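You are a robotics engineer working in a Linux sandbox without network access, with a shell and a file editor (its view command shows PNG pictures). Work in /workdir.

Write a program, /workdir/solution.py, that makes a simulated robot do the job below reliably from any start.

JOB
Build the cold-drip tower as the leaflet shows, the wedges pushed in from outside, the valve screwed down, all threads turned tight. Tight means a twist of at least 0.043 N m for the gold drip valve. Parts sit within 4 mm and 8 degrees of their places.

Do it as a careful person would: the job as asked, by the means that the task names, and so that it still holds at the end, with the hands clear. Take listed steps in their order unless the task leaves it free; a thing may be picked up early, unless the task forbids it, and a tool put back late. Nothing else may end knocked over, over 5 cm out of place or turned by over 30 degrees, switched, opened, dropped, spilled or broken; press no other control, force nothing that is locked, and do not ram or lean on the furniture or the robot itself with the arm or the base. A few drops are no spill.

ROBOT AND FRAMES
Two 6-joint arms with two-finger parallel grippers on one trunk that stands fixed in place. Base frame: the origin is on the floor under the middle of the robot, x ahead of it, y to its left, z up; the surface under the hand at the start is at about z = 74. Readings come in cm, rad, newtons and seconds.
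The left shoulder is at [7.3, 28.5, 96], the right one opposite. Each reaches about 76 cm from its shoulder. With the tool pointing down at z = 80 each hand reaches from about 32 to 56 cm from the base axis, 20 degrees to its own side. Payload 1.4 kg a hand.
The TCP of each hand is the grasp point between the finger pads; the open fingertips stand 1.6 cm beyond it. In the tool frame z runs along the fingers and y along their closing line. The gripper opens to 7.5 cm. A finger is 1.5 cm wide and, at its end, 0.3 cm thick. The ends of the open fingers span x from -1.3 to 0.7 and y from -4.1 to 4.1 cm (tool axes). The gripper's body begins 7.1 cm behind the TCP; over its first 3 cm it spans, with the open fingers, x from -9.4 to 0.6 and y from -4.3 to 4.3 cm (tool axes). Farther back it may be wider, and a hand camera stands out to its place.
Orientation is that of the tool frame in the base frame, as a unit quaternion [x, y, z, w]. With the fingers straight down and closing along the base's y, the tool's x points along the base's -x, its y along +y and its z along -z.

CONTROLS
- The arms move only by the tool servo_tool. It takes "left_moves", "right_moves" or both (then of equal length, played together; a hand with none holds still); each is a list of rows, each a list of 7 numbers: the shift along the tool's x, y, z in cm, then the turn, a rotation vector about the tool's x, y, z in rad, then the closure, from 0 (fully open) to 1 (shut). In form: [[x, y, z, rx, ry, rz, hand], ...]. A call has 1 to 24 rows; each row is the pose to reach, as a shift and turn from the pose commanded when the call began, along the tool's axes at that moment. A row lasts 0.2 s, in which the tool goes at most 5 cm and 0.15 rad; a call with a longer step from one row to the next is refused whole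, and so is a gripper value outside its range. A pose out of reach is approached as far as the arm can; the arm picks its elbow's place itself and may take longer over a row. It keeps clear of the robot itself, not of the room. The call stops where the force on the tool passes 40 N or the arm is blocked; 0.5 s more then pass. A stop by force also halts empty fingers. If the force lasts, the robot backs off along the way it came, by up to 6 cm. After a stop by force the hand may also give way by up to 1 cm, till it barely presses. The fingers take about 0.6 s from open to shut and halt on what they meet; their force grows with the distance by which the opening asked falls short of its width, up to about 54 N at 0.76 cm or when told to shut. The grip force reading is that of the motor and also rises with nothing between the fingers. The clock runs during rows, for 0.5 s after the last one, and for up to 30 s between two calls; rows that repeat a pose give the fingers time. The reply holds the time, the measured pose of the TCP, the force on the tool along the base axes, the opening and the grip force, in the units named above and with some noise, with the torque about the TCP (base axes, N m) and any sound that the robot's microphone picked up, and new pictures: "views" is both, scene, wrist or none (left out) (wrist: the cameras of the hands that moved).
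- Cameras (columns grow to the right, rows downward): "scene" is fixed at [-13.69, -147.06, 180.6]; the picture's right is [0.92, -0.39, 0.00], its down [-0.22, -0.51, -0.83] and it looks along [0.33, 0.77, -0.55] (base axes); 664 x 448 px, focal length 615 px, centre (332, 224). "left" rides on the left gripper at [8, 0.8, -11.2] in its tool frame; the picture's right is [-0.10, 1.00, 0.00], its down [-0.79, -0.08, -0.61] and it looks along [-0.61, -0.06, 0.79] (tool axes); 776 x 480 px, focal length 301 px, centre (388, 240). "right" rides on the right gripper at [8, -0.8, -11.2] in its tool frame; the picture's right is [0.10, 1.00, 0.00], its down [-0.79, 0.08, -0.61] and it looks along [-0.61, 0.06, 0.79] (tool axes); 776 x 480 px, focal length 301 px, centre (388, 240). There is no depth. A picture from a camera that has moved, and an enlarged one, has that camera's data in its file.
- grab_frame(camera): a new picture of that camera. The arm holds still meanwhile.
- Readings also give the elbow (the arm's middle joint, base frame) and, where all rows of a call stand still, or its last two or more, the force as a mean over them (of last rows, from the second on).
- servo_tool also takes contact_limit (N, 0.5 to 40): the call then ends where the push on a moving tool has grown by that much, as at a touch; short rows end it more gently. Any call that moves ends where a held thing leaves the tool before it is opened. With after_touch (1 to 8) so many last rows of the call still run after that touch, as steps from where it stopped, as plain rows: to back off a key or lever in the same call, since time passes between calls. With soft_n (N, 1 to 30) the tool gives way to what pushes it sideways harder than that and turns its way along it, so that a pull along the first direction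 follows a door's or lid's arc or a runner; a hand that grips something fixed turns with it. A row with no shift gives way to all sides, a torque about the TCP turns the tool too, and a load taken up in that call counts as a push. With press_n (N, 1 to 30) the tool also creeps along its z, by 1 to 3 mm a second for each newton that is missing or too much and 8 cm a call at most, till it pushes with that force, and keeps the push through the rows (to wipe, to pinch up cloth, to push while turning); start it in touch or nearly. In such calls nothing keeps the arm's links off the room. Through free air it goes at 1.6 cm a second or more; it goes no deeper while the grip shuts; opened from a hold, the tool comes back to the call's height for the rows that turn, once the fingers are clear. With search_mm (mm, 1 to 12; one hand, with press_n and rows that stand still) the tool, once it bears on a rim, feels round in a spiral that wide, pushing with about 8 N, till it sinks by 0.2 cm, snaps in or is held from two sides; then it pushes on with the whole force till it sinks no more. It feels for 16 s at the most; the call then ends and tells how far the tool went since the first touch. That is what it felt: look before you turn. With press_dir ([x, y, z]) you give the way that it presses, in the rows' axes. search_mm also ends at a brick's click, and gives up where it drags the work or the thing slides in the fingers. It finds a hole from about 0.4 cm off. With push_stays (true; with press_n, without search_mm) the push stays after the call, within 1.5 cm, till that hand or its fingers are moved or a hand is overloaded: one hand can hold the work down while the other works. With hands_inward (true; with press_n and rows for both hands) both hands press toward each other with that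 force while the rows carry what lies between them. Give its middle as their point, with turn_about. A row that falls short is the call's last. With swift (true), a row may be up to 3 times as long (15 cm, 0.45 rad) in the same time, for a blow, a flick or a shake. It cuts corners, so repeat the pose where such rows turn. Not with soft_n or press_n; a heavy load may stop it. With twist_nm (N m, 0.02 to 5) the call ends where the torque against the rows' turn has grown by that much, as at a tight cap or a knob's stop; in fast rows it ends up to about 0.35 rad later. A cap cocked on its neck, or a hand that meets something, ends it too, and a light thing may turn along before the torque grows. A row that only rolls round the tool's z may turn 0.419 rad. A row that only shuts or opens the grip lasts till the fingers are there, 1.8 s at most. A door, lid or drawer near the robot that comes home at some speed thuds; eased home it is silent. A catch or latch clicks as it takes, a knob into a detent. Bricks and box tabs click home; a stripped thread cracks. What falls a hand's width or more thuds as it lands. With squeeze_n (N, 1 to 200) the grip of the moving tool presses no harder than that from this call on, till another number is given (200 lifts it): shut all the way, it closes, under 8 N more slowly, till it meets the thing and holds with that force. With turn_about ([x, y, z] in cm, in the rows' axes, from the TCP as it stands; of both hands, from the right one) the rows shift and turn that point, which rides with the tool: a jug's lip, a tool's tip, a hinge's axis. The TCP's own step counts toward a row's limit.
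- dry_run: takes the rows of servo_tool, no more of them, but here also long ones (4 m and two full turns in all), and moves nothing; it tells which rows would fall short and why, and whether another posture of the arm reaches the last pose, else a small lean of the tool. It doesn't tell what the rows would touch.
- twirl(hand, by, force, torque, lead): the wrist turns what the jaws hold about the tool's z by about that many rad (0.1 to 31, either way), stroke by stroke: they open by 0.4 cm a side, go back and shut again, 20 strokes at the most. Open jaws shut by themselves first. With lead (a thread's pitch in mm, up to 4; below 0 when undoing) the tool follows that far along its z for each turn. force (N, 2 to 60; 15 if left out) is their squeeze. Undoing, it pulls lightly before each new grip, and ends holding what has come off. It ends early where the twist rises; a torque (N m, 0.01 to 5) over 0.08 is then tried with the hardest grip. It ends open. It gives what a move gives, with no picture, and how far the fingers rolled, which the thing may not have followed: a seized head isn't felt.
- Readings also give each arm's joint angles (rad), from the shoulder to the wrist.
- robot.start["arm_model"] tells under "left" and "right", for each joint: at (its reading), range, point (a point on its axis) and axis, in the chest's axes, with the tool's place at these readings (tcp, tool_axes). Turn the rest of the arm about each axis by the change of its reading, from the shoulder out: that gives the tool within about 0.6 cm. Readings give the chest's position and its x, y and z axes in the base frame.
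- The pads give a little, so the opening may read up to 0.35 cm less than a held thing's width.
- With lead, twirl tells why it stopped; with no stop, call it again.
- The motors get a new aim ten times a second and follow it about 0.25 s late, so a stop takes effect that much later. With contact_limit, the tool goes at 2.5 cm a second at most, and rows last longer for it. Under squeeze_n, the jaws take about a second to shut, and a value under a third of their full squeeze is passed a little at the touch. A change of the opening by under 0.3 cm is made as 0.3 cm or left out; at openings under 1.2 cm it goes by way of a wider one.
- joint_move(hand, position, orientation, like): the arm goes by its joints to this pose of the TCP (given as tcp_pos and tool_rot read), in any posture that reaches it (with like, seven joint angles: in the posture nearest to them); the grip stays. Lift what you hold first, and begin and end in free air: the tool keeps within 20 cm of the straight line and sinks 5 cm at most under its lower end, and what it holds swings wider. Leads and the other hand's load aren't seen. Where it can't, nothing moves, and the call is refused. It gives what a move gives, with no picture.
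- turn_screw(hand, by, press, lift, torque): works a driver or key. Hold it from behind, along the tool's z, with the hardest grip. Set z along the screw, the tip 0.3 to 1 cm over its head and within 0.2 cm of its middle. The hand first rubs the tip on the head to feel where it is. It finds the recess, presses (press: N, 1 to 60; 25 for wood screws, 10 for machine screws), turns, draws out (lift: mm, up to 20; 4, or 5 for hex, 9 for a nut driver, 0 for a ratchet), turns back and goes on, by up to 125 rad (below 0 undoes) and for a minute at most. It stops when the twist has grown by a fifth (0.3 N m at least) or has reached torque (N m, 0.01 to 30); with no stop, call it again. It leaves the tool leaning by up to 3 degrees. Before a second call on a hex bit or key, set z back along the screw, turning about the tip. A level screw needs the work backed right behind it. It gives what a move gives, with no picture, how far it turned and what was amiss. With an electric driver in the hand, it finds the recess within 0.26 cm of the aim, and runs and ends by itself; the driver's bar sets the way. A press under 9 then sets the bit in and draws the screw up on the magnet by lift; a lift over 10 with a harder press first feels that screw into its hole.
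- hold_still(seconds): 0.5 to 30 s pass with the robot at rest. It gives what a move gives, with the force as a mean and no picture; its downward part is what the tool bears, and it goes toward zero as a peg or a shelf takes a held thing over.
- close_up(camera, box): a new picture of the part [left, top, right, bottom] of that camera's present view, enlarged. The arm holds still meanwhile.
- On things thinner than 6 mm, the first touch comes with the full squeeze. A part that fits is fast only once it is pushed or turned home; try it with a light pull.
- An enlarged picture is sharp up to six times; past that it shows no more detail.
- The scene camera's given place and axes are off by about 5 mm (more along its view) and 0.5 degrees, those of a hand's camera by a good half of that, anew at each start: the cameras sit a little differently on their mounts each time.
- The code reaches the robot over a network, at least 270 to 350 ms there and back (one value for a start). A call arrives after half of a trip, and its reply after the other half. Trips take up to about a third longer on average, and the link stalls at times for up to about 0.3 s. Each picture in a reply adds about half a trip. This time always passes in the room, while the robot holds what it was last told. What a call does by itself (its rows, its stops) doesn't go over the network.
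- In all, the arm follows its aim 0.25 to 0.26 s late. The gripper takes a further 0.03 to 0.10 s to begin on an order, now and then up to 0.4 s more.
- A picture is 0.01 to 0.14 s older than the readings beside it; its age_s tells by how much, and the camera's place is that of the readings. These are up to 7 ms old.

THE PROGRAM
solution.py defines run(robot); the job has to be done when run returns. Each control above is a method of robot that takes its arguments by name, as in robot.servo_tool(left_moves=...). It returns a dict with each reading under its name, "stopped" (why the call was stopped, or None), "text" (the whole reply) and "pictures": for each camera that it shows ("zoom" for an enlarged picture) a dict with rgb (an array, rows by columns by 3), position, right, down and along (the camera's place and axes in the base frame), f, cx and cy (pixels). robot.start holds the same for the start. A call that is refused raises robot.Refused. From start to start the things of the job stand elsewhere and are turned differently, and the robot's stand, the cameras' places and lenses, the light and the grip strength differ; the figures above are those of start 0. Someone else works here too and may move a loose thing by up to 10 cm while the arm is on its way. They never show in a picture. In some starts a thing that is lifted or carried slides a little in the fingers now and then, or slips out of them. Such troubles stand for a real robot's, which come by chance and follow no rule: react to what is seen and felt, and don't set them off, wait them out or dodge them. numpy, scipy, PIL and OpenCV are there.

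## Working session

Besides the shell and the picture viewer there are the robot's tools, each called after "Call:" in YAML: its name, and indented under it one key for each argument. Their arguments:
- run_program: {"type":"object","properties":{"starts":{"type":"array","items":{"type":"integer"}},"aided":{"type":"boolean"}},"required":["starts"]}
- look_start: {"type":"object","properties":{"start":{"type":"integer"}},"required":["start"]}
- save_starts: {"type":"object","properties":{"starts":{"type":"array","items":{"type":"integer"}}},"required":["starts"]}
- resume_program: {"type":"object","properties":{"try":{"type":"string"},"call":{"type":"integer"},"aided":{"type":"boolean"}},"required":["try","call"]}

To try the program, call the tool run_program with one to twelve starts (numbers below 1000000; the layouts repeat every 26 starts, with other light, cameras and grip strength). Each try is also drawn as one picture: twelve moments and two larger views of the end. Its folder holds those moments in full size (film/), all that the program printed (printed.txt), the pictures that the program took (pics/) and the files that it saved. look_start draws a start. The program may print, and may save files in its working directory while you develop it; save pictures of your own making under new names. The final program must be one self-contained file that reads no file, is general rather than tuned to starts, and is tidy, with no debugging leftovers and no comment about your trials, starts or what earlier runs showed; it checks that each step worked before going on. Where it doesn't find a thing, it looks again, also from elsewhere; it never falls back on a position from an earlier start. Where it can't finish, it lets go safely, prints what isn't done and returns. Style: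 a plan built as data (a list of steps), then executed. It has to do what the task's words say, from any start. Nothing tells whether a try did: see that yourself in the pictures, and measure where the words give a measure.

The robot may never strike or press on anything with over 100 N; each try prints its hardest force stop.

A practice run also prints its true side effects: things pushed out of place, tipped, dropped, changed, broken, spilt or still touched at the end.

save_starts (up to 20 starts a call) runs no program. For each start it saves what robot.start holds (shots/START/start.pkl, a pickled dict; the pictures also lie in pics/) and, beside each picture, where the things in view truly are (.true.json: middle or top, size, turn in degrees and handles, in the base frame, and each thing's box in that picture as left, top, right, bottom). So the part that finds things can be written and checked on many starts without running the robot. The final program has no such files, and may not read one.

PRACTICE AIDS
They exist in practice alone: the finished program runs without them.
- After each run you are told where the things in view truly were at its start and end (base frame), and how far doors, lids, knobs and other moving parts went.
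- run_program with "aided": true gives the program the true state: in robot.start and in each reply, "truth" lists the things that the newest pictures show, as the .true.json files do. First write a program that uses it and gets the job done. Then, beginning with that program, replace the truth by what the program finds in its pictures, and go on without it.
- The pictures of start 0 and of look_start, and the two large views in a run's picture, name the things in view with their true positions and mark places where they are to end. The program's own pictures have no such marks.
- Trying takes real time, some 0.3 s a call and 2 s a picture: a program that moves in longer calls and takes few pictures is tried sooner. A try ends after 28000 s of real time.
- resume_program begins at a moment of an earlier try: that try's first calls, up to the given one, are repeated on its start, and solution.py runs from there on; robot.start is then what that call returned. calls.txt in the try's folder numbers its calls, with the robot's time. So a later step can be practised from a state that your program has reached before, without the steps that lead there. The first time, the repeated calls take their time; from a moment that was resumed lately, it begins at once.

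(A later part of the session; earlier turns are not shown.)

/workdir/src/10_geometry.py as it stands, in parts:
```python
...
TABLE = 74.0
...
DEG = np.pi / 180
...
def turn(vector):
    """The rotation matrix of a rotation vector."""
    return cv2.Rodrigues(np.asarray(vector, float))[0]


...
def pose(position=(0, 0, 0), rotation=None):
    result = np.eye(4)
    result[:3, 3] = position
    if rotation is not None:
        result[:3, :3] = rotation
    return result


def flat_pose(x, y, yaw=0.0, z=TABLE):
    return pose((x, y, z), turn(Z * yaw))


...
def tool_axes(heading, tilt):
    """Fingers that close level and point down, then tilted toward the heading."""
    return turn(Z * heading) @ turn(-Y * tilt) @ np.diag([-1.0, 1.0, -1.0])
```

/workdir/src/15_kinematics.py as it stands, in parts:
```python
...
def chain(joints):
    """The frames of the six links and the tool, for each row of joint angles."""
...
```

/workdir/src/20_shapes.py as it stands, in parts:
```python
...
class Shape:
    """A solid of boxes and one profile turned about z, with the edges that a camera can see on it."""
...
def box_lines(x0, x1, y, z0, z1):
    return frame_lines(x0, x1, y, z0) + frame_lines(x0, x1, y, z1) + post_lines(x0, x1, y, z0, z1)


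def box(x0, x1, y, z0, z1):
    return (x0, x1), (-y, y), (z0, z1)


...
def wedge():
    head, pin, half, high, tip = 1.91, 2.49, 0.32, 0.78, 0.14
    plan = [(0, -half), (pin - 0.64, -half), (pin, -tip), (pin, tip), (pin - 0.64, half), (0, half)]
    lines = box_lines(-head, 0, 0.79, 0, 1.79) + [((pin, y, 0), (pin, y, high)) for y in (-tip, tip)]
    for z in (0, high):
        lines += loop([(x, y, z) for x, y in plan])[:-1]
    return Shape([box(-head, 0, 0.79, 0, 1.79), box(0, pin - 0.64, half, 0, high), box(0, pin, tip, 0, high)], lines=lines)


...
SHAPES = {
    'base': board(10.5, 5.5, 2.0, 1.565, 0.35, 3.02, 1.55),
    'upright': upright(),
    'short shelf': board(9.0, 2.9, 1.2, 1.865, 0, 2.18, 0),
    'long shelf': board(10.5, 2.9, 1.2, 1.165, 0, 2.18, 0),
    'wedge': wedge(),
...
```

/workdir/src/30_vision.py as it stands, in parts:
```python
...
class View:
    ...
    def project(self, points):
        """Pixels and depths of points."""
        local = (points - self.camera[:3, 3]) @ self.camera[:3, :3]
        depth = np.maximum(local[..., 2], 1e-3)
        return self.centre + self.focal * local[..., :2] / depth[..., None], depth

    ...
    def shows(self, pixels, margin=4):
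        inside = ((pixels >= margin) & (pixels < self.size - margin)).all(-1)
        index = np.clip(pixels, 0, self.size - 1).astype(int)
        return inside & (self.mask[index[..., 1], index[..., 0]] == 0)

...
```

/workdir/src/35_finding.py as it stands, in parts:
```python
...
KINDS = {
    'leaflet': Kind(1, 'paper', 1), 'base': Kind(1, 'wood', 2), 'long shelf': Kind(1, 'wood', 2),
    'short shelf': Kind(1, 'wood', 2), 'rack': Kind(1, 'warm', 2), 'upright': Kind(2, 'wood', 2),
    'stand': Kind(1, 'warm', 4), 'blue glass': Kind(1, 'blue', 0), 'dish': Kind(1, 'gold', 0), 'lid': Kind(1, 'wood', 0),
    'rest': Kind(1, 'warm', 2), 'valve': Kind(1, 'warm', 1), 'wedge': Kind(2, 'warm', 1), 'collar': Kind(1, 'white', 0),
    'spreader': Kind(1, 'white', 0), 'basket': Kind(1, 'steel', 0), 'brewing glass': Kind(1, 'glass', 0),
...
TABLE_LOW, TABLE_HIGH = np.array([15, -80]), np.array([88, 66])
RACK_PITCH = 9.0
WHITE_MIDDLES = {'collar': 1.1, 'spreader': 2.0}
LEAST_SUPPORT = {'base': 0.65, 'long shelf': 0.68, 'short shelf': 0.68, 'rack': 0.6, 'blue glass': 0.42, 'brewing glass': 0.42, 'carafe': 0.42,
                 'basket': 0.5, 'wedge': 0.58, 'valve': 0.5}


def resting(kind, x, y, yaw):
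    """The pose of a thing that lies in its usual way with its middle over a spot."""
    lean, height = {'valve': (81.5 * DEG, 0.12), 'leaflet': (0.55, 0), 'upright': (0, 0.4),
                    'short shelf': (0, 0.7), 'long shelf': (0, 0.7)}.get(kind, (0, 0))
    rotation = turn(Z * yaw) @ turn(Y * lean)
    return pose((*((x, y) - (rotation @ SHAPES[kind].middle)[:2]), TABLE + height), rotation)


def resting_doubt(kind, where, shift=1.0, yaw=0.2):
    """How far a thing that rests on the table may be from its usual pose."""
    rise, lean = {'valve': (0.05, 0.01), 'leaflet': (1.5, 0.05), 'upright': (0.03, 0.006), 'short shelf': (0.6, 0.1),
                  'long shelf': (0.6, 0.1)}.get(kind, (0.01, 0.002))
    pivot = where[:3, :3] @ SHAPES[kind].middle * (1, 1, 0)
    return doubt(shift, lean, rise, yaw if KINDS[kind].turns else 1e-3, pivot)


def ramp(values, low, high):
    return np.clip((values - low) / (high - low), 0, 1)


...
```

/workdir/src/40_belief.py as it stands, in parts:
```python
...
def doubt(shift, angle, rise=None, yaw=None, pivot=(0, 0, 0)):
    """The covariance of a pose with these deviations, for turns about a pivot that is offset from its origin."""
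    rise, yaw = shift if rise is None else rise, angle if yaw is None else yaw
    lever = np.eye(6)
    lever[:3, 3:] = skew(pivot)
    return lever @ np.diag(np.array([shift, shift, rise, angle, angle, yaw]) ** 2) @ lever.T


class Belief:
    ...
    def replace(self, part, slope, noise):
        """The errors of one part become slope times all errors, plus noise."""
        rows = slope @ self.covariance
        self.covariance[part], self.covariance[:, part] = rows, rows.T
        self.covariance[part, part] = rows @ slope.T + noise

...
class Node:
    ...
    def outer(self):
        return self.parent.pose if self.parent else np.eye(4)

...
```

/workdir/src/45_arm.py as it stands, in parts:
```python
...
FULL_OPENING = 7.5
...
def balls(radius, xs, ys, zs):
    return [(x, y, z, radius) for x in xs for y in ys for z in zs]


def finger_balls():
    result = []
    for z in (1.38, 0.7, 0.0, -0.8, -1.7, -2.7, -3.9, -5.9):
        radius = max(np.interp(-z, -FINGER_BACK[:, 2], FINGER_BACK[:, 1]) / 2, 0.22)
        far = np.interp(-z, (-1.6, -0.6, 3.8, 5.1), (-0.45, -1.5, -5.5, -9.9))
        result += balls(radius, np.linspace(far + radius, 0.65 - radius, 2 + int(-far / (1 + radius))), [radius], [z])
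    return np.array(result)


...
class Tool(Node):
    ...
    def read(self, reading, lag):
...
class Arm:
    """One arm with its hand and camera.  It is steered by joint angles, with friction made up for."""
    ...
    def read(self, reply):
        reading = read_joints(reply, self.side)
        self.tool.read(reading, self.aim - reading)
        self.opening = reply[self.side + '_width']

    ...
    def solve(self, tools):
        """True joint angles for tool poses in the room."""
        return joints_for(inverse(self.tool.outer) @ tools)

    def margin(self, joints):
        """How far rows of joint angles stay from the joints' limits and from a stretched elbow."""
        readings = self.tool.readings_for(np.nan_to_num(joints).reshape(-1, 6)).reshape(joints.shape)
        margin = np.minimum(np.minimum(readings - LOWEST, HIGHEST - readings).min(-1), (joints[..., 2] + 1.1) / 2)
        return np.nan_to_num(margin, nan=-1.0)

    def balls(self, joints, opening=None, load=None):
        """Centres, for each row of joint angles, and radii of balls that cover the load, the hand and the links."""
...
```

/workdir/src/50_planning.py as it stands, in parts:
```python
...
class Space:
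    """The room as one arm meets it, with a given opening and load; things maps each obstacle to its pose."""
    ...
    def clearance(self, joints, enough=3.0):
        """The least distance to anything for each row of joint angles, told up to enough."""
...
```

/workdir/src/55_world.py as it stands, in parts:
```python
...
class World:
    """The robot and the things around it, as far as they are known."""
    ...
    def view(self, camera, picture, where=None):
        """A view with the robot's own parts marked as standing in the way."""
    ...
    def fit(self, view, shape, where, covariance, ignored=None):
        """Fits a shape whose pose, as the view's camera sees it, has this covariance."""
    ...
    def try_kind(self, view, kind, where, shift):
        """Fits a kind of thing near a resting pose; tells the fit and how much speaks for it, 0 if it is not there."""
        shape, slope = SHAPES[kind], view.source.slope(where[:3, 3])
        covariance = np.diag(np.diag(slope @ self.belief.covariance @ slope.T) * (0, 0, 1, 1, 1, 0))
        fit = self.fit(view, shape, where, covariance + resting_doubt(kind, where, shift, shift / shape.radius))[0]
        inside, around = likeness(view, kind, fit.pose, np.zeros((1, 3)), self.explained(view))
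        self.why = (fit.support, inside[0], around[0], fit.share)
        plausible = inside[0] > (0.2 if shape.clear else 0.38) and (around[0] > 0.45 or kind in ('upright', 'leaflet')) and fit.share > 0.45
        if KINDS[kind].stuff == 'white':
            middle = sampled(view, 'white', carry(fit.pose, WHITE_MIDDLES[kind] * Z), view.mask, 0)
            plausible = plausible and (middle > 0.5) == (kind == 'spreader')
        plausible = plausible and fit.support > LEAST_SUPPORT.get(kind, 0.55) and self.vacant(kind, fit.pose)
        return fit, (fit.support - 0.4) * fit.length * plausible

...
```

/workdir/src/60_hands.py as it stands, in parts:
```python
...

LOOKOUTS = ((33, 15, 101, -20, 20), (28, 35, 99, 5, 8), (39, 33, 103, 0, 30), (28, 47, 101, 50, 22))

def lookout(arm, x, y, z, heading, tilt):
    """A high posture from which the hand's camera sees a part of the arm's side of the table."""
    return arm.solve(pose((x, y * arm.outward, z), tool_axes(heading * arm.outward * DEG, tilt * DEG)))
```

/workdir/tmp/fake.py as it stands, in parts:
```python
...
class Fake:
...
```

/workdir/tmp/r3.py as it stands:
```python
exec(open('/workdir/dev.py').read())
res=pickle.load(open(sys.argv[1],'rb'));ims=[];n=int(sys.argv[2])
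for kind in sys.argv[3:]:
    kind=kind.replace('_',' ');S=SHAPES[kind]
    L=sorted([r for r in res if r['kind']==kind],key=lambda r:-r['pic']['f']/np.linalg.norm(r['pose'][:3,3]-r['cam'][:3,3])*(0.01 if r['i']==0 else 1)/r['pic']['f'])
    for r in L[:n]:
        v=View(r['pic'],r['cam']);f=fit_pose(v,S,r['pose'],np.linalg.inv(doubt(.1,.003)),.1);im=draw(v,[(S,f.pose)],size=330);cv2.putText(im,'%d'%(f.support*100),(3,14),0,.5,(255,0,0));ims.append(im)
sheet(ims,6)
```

View /workdir/tmp/v.png

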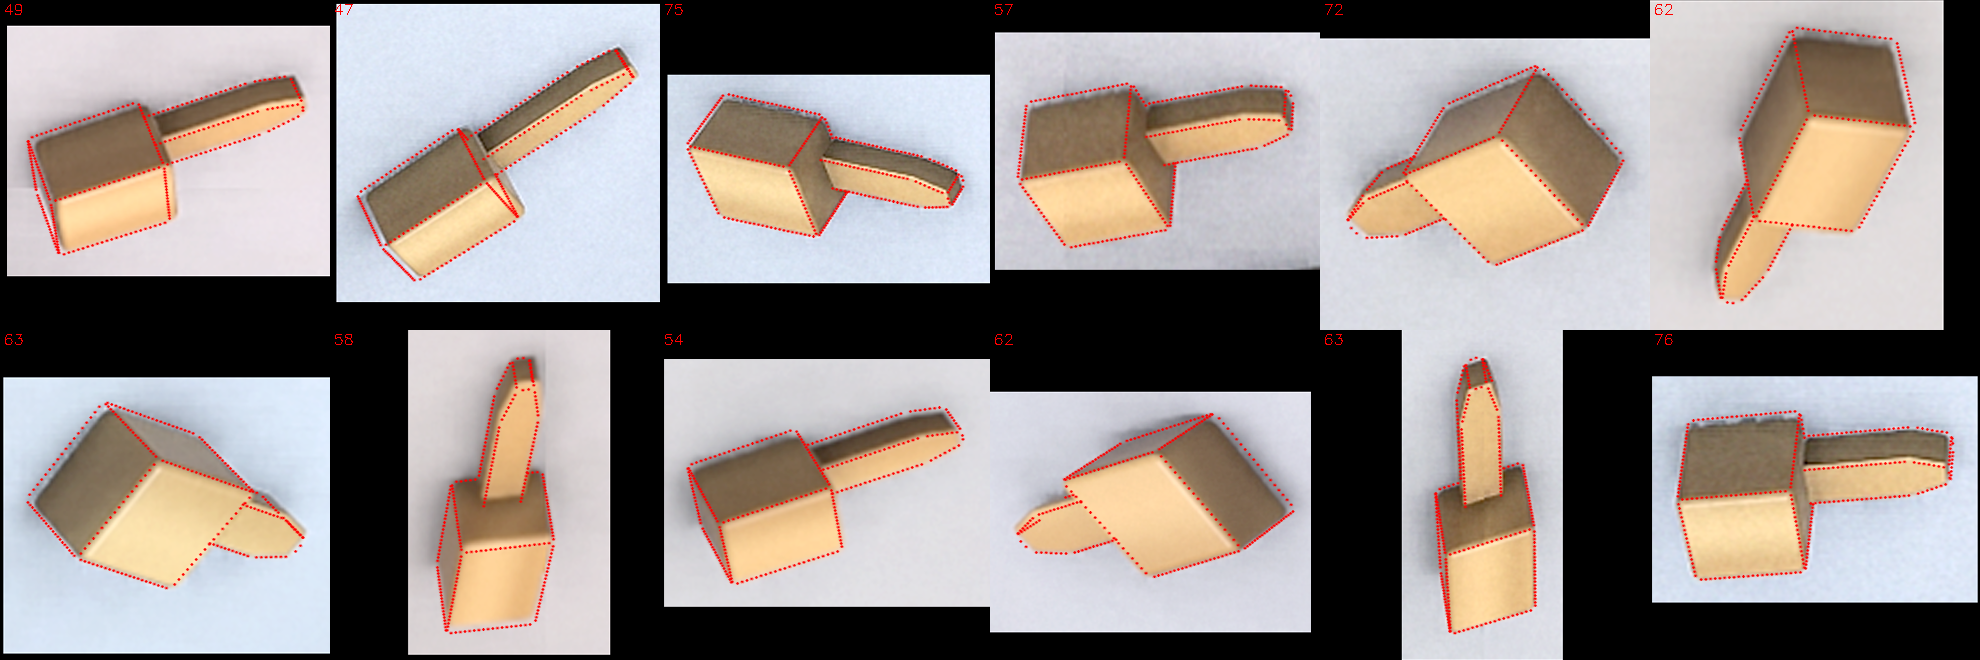

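```bash
cd /workdir && python3 - <<'EOF'
s=open('/workdir/src/35_finding.py').read()
a=s.index("def resting(");b=s.index("def ramp")
s=s[:a]+'''def resting(kind, x, y, yaw):
    """The pose of a thing that lies in its usual way with its middle over a spot."""
    lean, height = {'valve': (84 * DEG, 0.48), 'leaflet': (0.55, 0), 'upright': (0, 0.4),
                    'short shelf': (0, 0.7), 'long shelf': (0, 0.7)}.get(kind, (0, 0))
    rotation = turn(Z * yaw) @ turn(Y * lean)
    return pose((*((x, y) - (rotation @ SHAPES[kind].middle)[:2]), TABLE + height), rotation)


def resting_doubt(kind, where, shift=1.0, yaw=0.2):
    """How far a thing that rests on the table may be from its usual pose."""
    rise, lean = {'valve': (0.04, 0.07), 'leaflet': (1.5, 0.05), 'upright': (0.03, 0.006), 'short shelf': (0.6, 0.1),
                  'long shelf': (0.6, 0.1)}.get(kind, (0.01, 0.002))
    pivot = where[:3, :3] @ (KNOB * Z if kind == 'valve' else SHAPES[kind].middle * (1, 1, 0))
    return doubt(shift, lean, rise, yaw if KINDS[kind].turns else 1e-3, pivot)


'''+s[b:]
s=s.replace("RACK_PITCH = 9.0\n","RACK_PITCH, KNOB = 9.0, 8.2\n").replace("'wedge': 0.58, 'valve': 0.5}","'wedge': 0.5, 'valve': 0.5, 'spreader': 0.5}")
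open('/workdir/src/35_finding.py','w').write(s)
s=open('/workdir/src/55_world.py').read()
s=s.replace("""        plausible = inside[0] > (0.2 if shape.clear else 0.38) and (around[0] > 0.45 or kind in ('upright', 'leaflet')) and fit.share > 0.45
""","""        plausible = inside[0] > (0.2 if shape.clear else 0.38) and around[0] > (0.75 if kind == 'wedge' else 0.45)
        plausible = (plausible or shape.radius > 7 and fit.support > 0.72) and fit.share > 0.45
""")
open('/workdir/src/55_world.py','w').write(s)
s=open('/workdir/src/20_shapes.py').read()
s=s.replace("head, pin, half, high, tip = 1.91, 2.49, 0.32, 0.78, 0.14","head, pin, half, high, tip = 1.9, 2.5, 0.34, 0.7, 0.14").replace("lines = box_lines(-head, 0, 0.79, 0, 1.79)","lines = box_lines(0.04 - head, -0.02, 0.76, 0.04, 1.77)").replace("Shape([box(-head, 0, 0.79, 0, 1.79),","Shape([box(0.04 - head, -0.02, 0.76, 0.04, 1.77),")
open('/workdir/src/20_shapes.py','w').write(s)
EOF
python3 tmp/s6.py [0,5,6,1,2,7,3,8,4] | head -10
cat > tmp/lo.py <<'EOF'
exec(open('/workdir/tmp/fake.py').read())
R=Fake(1);w=World(R);a=w.right;w.left.tool.read(np.array([1.1,-.3,.45,-.45,0,0]),np.zeros(6));sp=Space(a,{},7.5)
xs,ys=np.mgrid[19:82:2,-76:10:2];P=np.stack([xs,ys,0*xs+75],-1).reshape(-1,3);P=P[~((P[:,0]>68)&(P[:,1]>-15))]
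C=[];v0=w.view(a.camera,a.camera.lens)
for x,y,z,h,t in itertools.product(range(24,46,4),range(10,60,6),(96,99,102),range(-70,90,15),range(-10,41,8)):
    q=lookout(a,x,y,z,h,t)
    if not a.margin(q[None])[0]>.13: continue
    c,r=a.balls(q);c=c[0]
    if sp.clearance(q)[0]<3 or ((c[:,0]+r>40)&(c[:,2]-r<100)).any(): continue
    v0.camera=a.tool.outer@chain(q)[0,6]@a.camera.local;px,d=v0.project(P);dist=np.linalg.norm(P-v0.camera[:3,3],axis=1)
    ok=v0.shows(px,45)&v0.shows(px+(25,0))&v0.shows(px-(25,0))&v0.shows(px+(0,25))
    C.append(((x,y,z,h,t),ok*np.clip((65-dist)/25,0,1)))
print(len(C));M=np.array([c for _,c in C]);pick=[]
for n in range(5): pick.append(np.maximum(M,M[pick].max(0) if pick else 0).sum(1).argmax())
for it in range(3):
  for n in range(5): o=pick[:n]+pick[n+1:];pick[n]=np.sqrt(np.maximum(M,M[o].max(0))).sum(1).argmax()
cov=M[pick].max(0);print([C[i][0] for i in pick],(cov>0).mean(),cov.mean(),P[cov==0][::3,:2].tolist())
EOF
python3 tmp/lo.py
```

```text
1 17s n77 [2, 2, 1, 1, 1, 1, 1, 0] [] missing []
2 12s n30 [0] [] missing []
3 13s n46 [4, 2, 0] [] missing []
6 10s n30 [0] [] missing []
8 13s n34 [1, 0] [] missing []
9 23s n126 [3, 2, 2, 2, 2, 2, 2, 2, 2] [] missing ['rest', 'wedge']
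11 11s n21 [0] [] missing []
12 15s n43 [3, 1, 1, 1, 1, 1, 0] [] missing []
14 13s n35 [1, 0] [] missing []
19 20s n71 [12, 8, 0] [] missing []
4698
[(32, 46, 96, 5, 6), (36, 34, 96, 20, 38), (24, 40, 96, 5, -10), (32, 10, 96, -70, 22), (44, 58, 102, 35, 30)] 0.9907120743034056 0.7905210736026208 [[19, -76], [23, -76], [51, 8], [77, -30]]
```

```bash
cd /workdir
python3 - <<'EOF'
s=open('/workdir/src/45_arm.py').read()
s=s.replace("""        result += balls(radius, np.linspace(far + radius, 0.65 - radius, 2 + int(-far / (1 + radius))), [radius], [z])""","""        spared = np.interp(z, (-1.5, 0.7), (0, 0.4))
        result += balls(radius - spared, np.linspace(far + radius, 0.65 - radius, 2 + int(-far / (1 + radius))), [radius], [z])""")
s=s.replace("def finger_balls():\n",'def finger_balls():\n    """Balls that fill a finger; those of the tip, which is steered by sight, may come closer to things."""\n')
open('/workdir/src/45_arm.py','w').write(s)
s=open('/workdir/src/60_hands.py').read()
s=s.replace("LOOKOUTS = ((33, 15, 101, -20, 20), (28, 35, 99, 5, 8), (39, 33, 103, 0, 30), (28, 47, 101, 50, 22))","LOOKOUTS = ((32, 46, 96, 5, 6), (36, 34, 96, 20, 38), (32, 10, 96, -70, 22), (24, 40, 96, 5, -10), (44, 58, 102, 35, 30))")
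open('/workdir/src/60_hands.py','w').write(s)
EOF
cat > src/52_grasps.py <<'EOF'


# ---------------------------------------------------------------- ways to hold the parts

Grasp = namedtuple('Grasp', 'tool width cost')
Grasp.__doc__ = "The tool's pose in a part's frame, the part's width there, and a penalty."
PAD = np.array([0.1, 0, 1.0])
TILTS = (-15, 0, 10, 20, 30, 38, 45, 50)
STANDOFF = 5.0


def pinch(point, heading, tilt, width, cost=0.0):
    axes = tool_axes(heading * DEG, tilt * DEG)
    return Grasp(pose(point - axes @ PAD, axes), width, cost)


def pinches(lowest, width, tilts=TILTS, x=0.0, headings=(0,), cost=0.0):
    """Grasps whose fingertips come down to a height on the part."""
    return [pinch((x, 0, lowest + 0.6 * np.cos(tilt * DEG) + 0.55 * np.sin(abs(tilt) * DEG)), heading, tilt, width, cost)
            for tilt in tilts for heading in headings]


GRASPS = {
    'base': pinches(0.7, 2.63, TILTS[1:7], x=9.19, headings=(90, -90)),
    'upright': [pinch((0, 0, height), 90, tilt, 1.2) for height, tilt in ((19.5, 10), (19, 25), (17.5, 40), (16, 55), (14, 70), (13, 85))],
    'short shelf': pinches(0.25, 5.8, (-8, 0, 8), x=-4.5) + pinches(0.25, 5.8, (20, 35, 45), x=-3.0),
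    'long shelf': pinches(0.25, 5.8, TILTS[:7]) + pinches(0.25, 5.8, TILTS[1:7], x=-3.5, cost=0.3),
    'wedge': pinches(0.3, 1.6, x=-0.95, headings=(0, 180)),
    'dish': pinches(0.62, 5.8),
    'carafe': pinches(2.3, 5.0),
    'collar': pinches(0.7, 4.8),
    'brewing glass': pinches(3.4, 5.6, TILTS + (60,)),
    'basket': pinches(3.9, 5.6, TILTS + (60,)),
    'spreader': pinches(0.65, 1.56),
    'blue glass': pinches(4.2, 5.6, TILTS + (60,)),
    'lid': pinches(0.8, 5.6),
    'valve': [pinch(KNOB * Z, 0, tilt, 2.6) for tilt in (60, 72, 84, 96, 108, 120, 130, -45, -60, -75, -90)],
}


def turns_of(kind):
    """The turns about its own axis that leave a part as it was."""
    count = 24 if SHAPES[kind].round else KINDS[kind].turns
    return np.array([flat_pose(0, 0, 2 * np.pi * i / count, 0) for i in range(count)])


def opening_for(grasp, kind, letting_go=False):
    return min(grasp.width + (0.8 if letting_go or kind == 'base' else 1.5), FULL_OPENING)


def backed(tools, distance):
    return tools @ pose(-distance * Z)


def grasp_costs(arm, thing, where, things, lift, letting_go=False):
    """What each grasp and turn costs at a pose of a part, which also has to travel by lift; things maps obstacles to poses."""
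    grasps = GRASPS[thing.kind]
    tools = where @ turns_of(thing.kind) @ np.array([grasp.tool for grasp in grasps])[:, None]
    ways = [tools, backed(tools, STANDOFF / 2), backed(tools, STANDOFF), pose(lift / 2) @ tools, pose(lift) @ tools]
    joints = arm.solve(np.stack(ways, 2))
    margin = arm.margin(joints).min(2)
    costs = np.full(margin.shape, np.inf)
    feasible = margin > 0.03
    if feasible.any():
        opening = opening_for(grasps[0], thing.kind, letting_go)
        room = Space(arm, things, opening).clearance(joints[feasible]).reshape(-1, len(ways)).min(1)
        own = Space(arm, {thing: where}, opening).clearance(joints[feasible][:, 0])
        penalties = np.array([grasp.cost for grasp in grasps])[np.nonzero(feasible)[0]]
        costs[feasible] = np.where((room > 0.15) & (own > 0.15), 0.6 / np.maximum(room, 0.1) + 0.08 / np.minimum(margin[feasible], 0.4)
                                   + penalties, np.inf)
    return costs
EOF
cat > tmp/p1.py <<'EOF'
exec(open('/workdir/tmp/fake.py').read())
R=Fake(1);w=World(R)
TW=[('upright',(-7.2,0,.4),0,3.5*Z),('upright',(7.2,0,.4),0,3.5*Z),('dish',(0,0,1.55),0,3*Z),('carafe',(0,0,1.95),0,3*Z),('collar',(0,0,7.35),0,3*Z),('short shelf',(0,0,11.6),0,13.6*Z),('brewing glass',(0,0,10.2),0,4*Z),('basket',(0,0,11.66),0,5*Z),('spreader',(0,0,15.7),0,3*Z),('long shelf',(0,0,21.1),0,4.2*Z),('wedge',(-8.3,0,22.3),0,-2.5*X),('wedge',(8.3,0,22.3),np.pi,2.5*X),('blue glass',(0,0,19.7),0,4*Z),('lid',(0,0,26.5),0,2.5*Z),('valve',(0,0,21.3),0,8*Z)]
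class Th:
    def __init__(s,k): s.kind=k;s.shape=SHAPES[k]
def site(B,verbose=False):
    things={Th('base'):B};out=[]
    for k,p,yaw,lift in TW:
        t=Th(k);T=B@pose(p,turn(Z*yaw));c=[grasp_costs(a,t,T,things,B[:3,:3]@lift,True).min(1) for a in w.arms];things[t]=T;out.append(c)
        if verbose: print('%-13s'%k,*[' '.join('%3.1f'%x if x<10 else ' - ' for x in ci)+' |' for ci in c])
    return out
if __name__=='__main__':
    t0=time.time();site(flat_pose(*eval(sys.argv[1])),True);print(time.time()-t0)
EOF
python3 tmp/p1.py "(38,0,np.pi/2)"
```

```text
upright        -  0.8 0.4 0.4 1.0 0.7 | 0.7 0.4 0.4 0.4 1.0 1.2 |
upright       0.7 0.4 0.4 0.4 1.0 1.2 |  -  0.8 0.4 0.4 1.0 0.7 |
dish           -  1.3 1.2 1.1 1.1 1.1 1.1 1.1 |  -  1.3 1.2 1.1 1.1 1.1 1.1 1.1 |
carafe        1.8 0.7 0.6 0.6 0.6 0.6 0.6 0.6 | 1.8 0.7 0.6 0.6 0.6 0.6 0.6 0.6 |
collar        1.4 0.8 0.6 0.6 0.6 0.6 0.6 0.6 | 1.4 0.8 0.6 0.6 0.6 0.6 0.6 0.6 |
short shelf    -   -   -   -   -   -  |  -   -   -   -   -   -  |
brewing glass 1.9  -  0.8 0.7 0.7 0.7 0.7 0.7 0.7 | 1.9  -  0.8 0.7 0.7 0.7 0.7 0.7 0.7 |
basket        1.7  -  1.2 0.9 0.9 0.9 0.9 0.9 0.9 | 1.7  -  1.2 0.9 0.9 0.9 0.9 0.9 0.9 |
spreader      2.0 3.1 1.8 1.5 1.5 1.5 1.4 1.5 | 2.0 3.1 1.8 1.5 1.5 1.5 1.4 1.5 |
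long shelf     -   -   -  0.8 0.4 0.4 0.4  -   -  1.0 0.8 0.7 0.8 |  -   -   -  0.8 0.4 0.4 0.4  -   -  1.0 0.8 0.7 0.8 |
wedge          -   -   -   -   -   -   -   -   -  2.1  -  1.3  -  1.5  -   -  |  -  1.5  -   -   -   -  1.6  -  1.1  -  1.0  -  1.0  -  1.0  -  |
wedge          -  1.5  -   -   -   -  1.6  -  1.1  -  1.0  -  1.0  -  1.0  -  |  -   -   -   -   -   -   -   -   -  2.1  -  1.3  -  1.5  -   -  |
blue glass     -   -   -  0.7 0.5 0.5 0.5 0.5 0.5 |  -   -   -  0.7 0.5 0.5 0.5 0.5 0.5 |
lid            -   -   -   -  0.9 0.9 0.8 0.8 |  -   -   -   -  0.9 0.9 0.8 0.8 |
valve         0.8 0.8 0.8 1.2  -   -   -  1.9  -   -   -  | 0.8 0.8 0.8 1.2  -   -   -  1.9  -   -   -  |
0.6132104396820068
```

```bash
cd /workdir && wc -l src/*.py && cat build.sh
```

```text
  109 src/10_geometry.py
   54 src/15_kinematics.py
  211 src/20_shapes.py
  188 src/30_vision.py
  124 src/35_finding.py
   99 src/40_belief.py
  240 src/45_arm.py
   98 src/50_planning.py
   71 src/52_grasps.py
  225 src/55_world.py
   27 src/60_hands.py
 1446 total
#!/bin/bash
# usage: build.sh [extra files appended]
cd /workdir && cat src/*.py "$@" > solution.py && python3 -m py_compile solution.py
```

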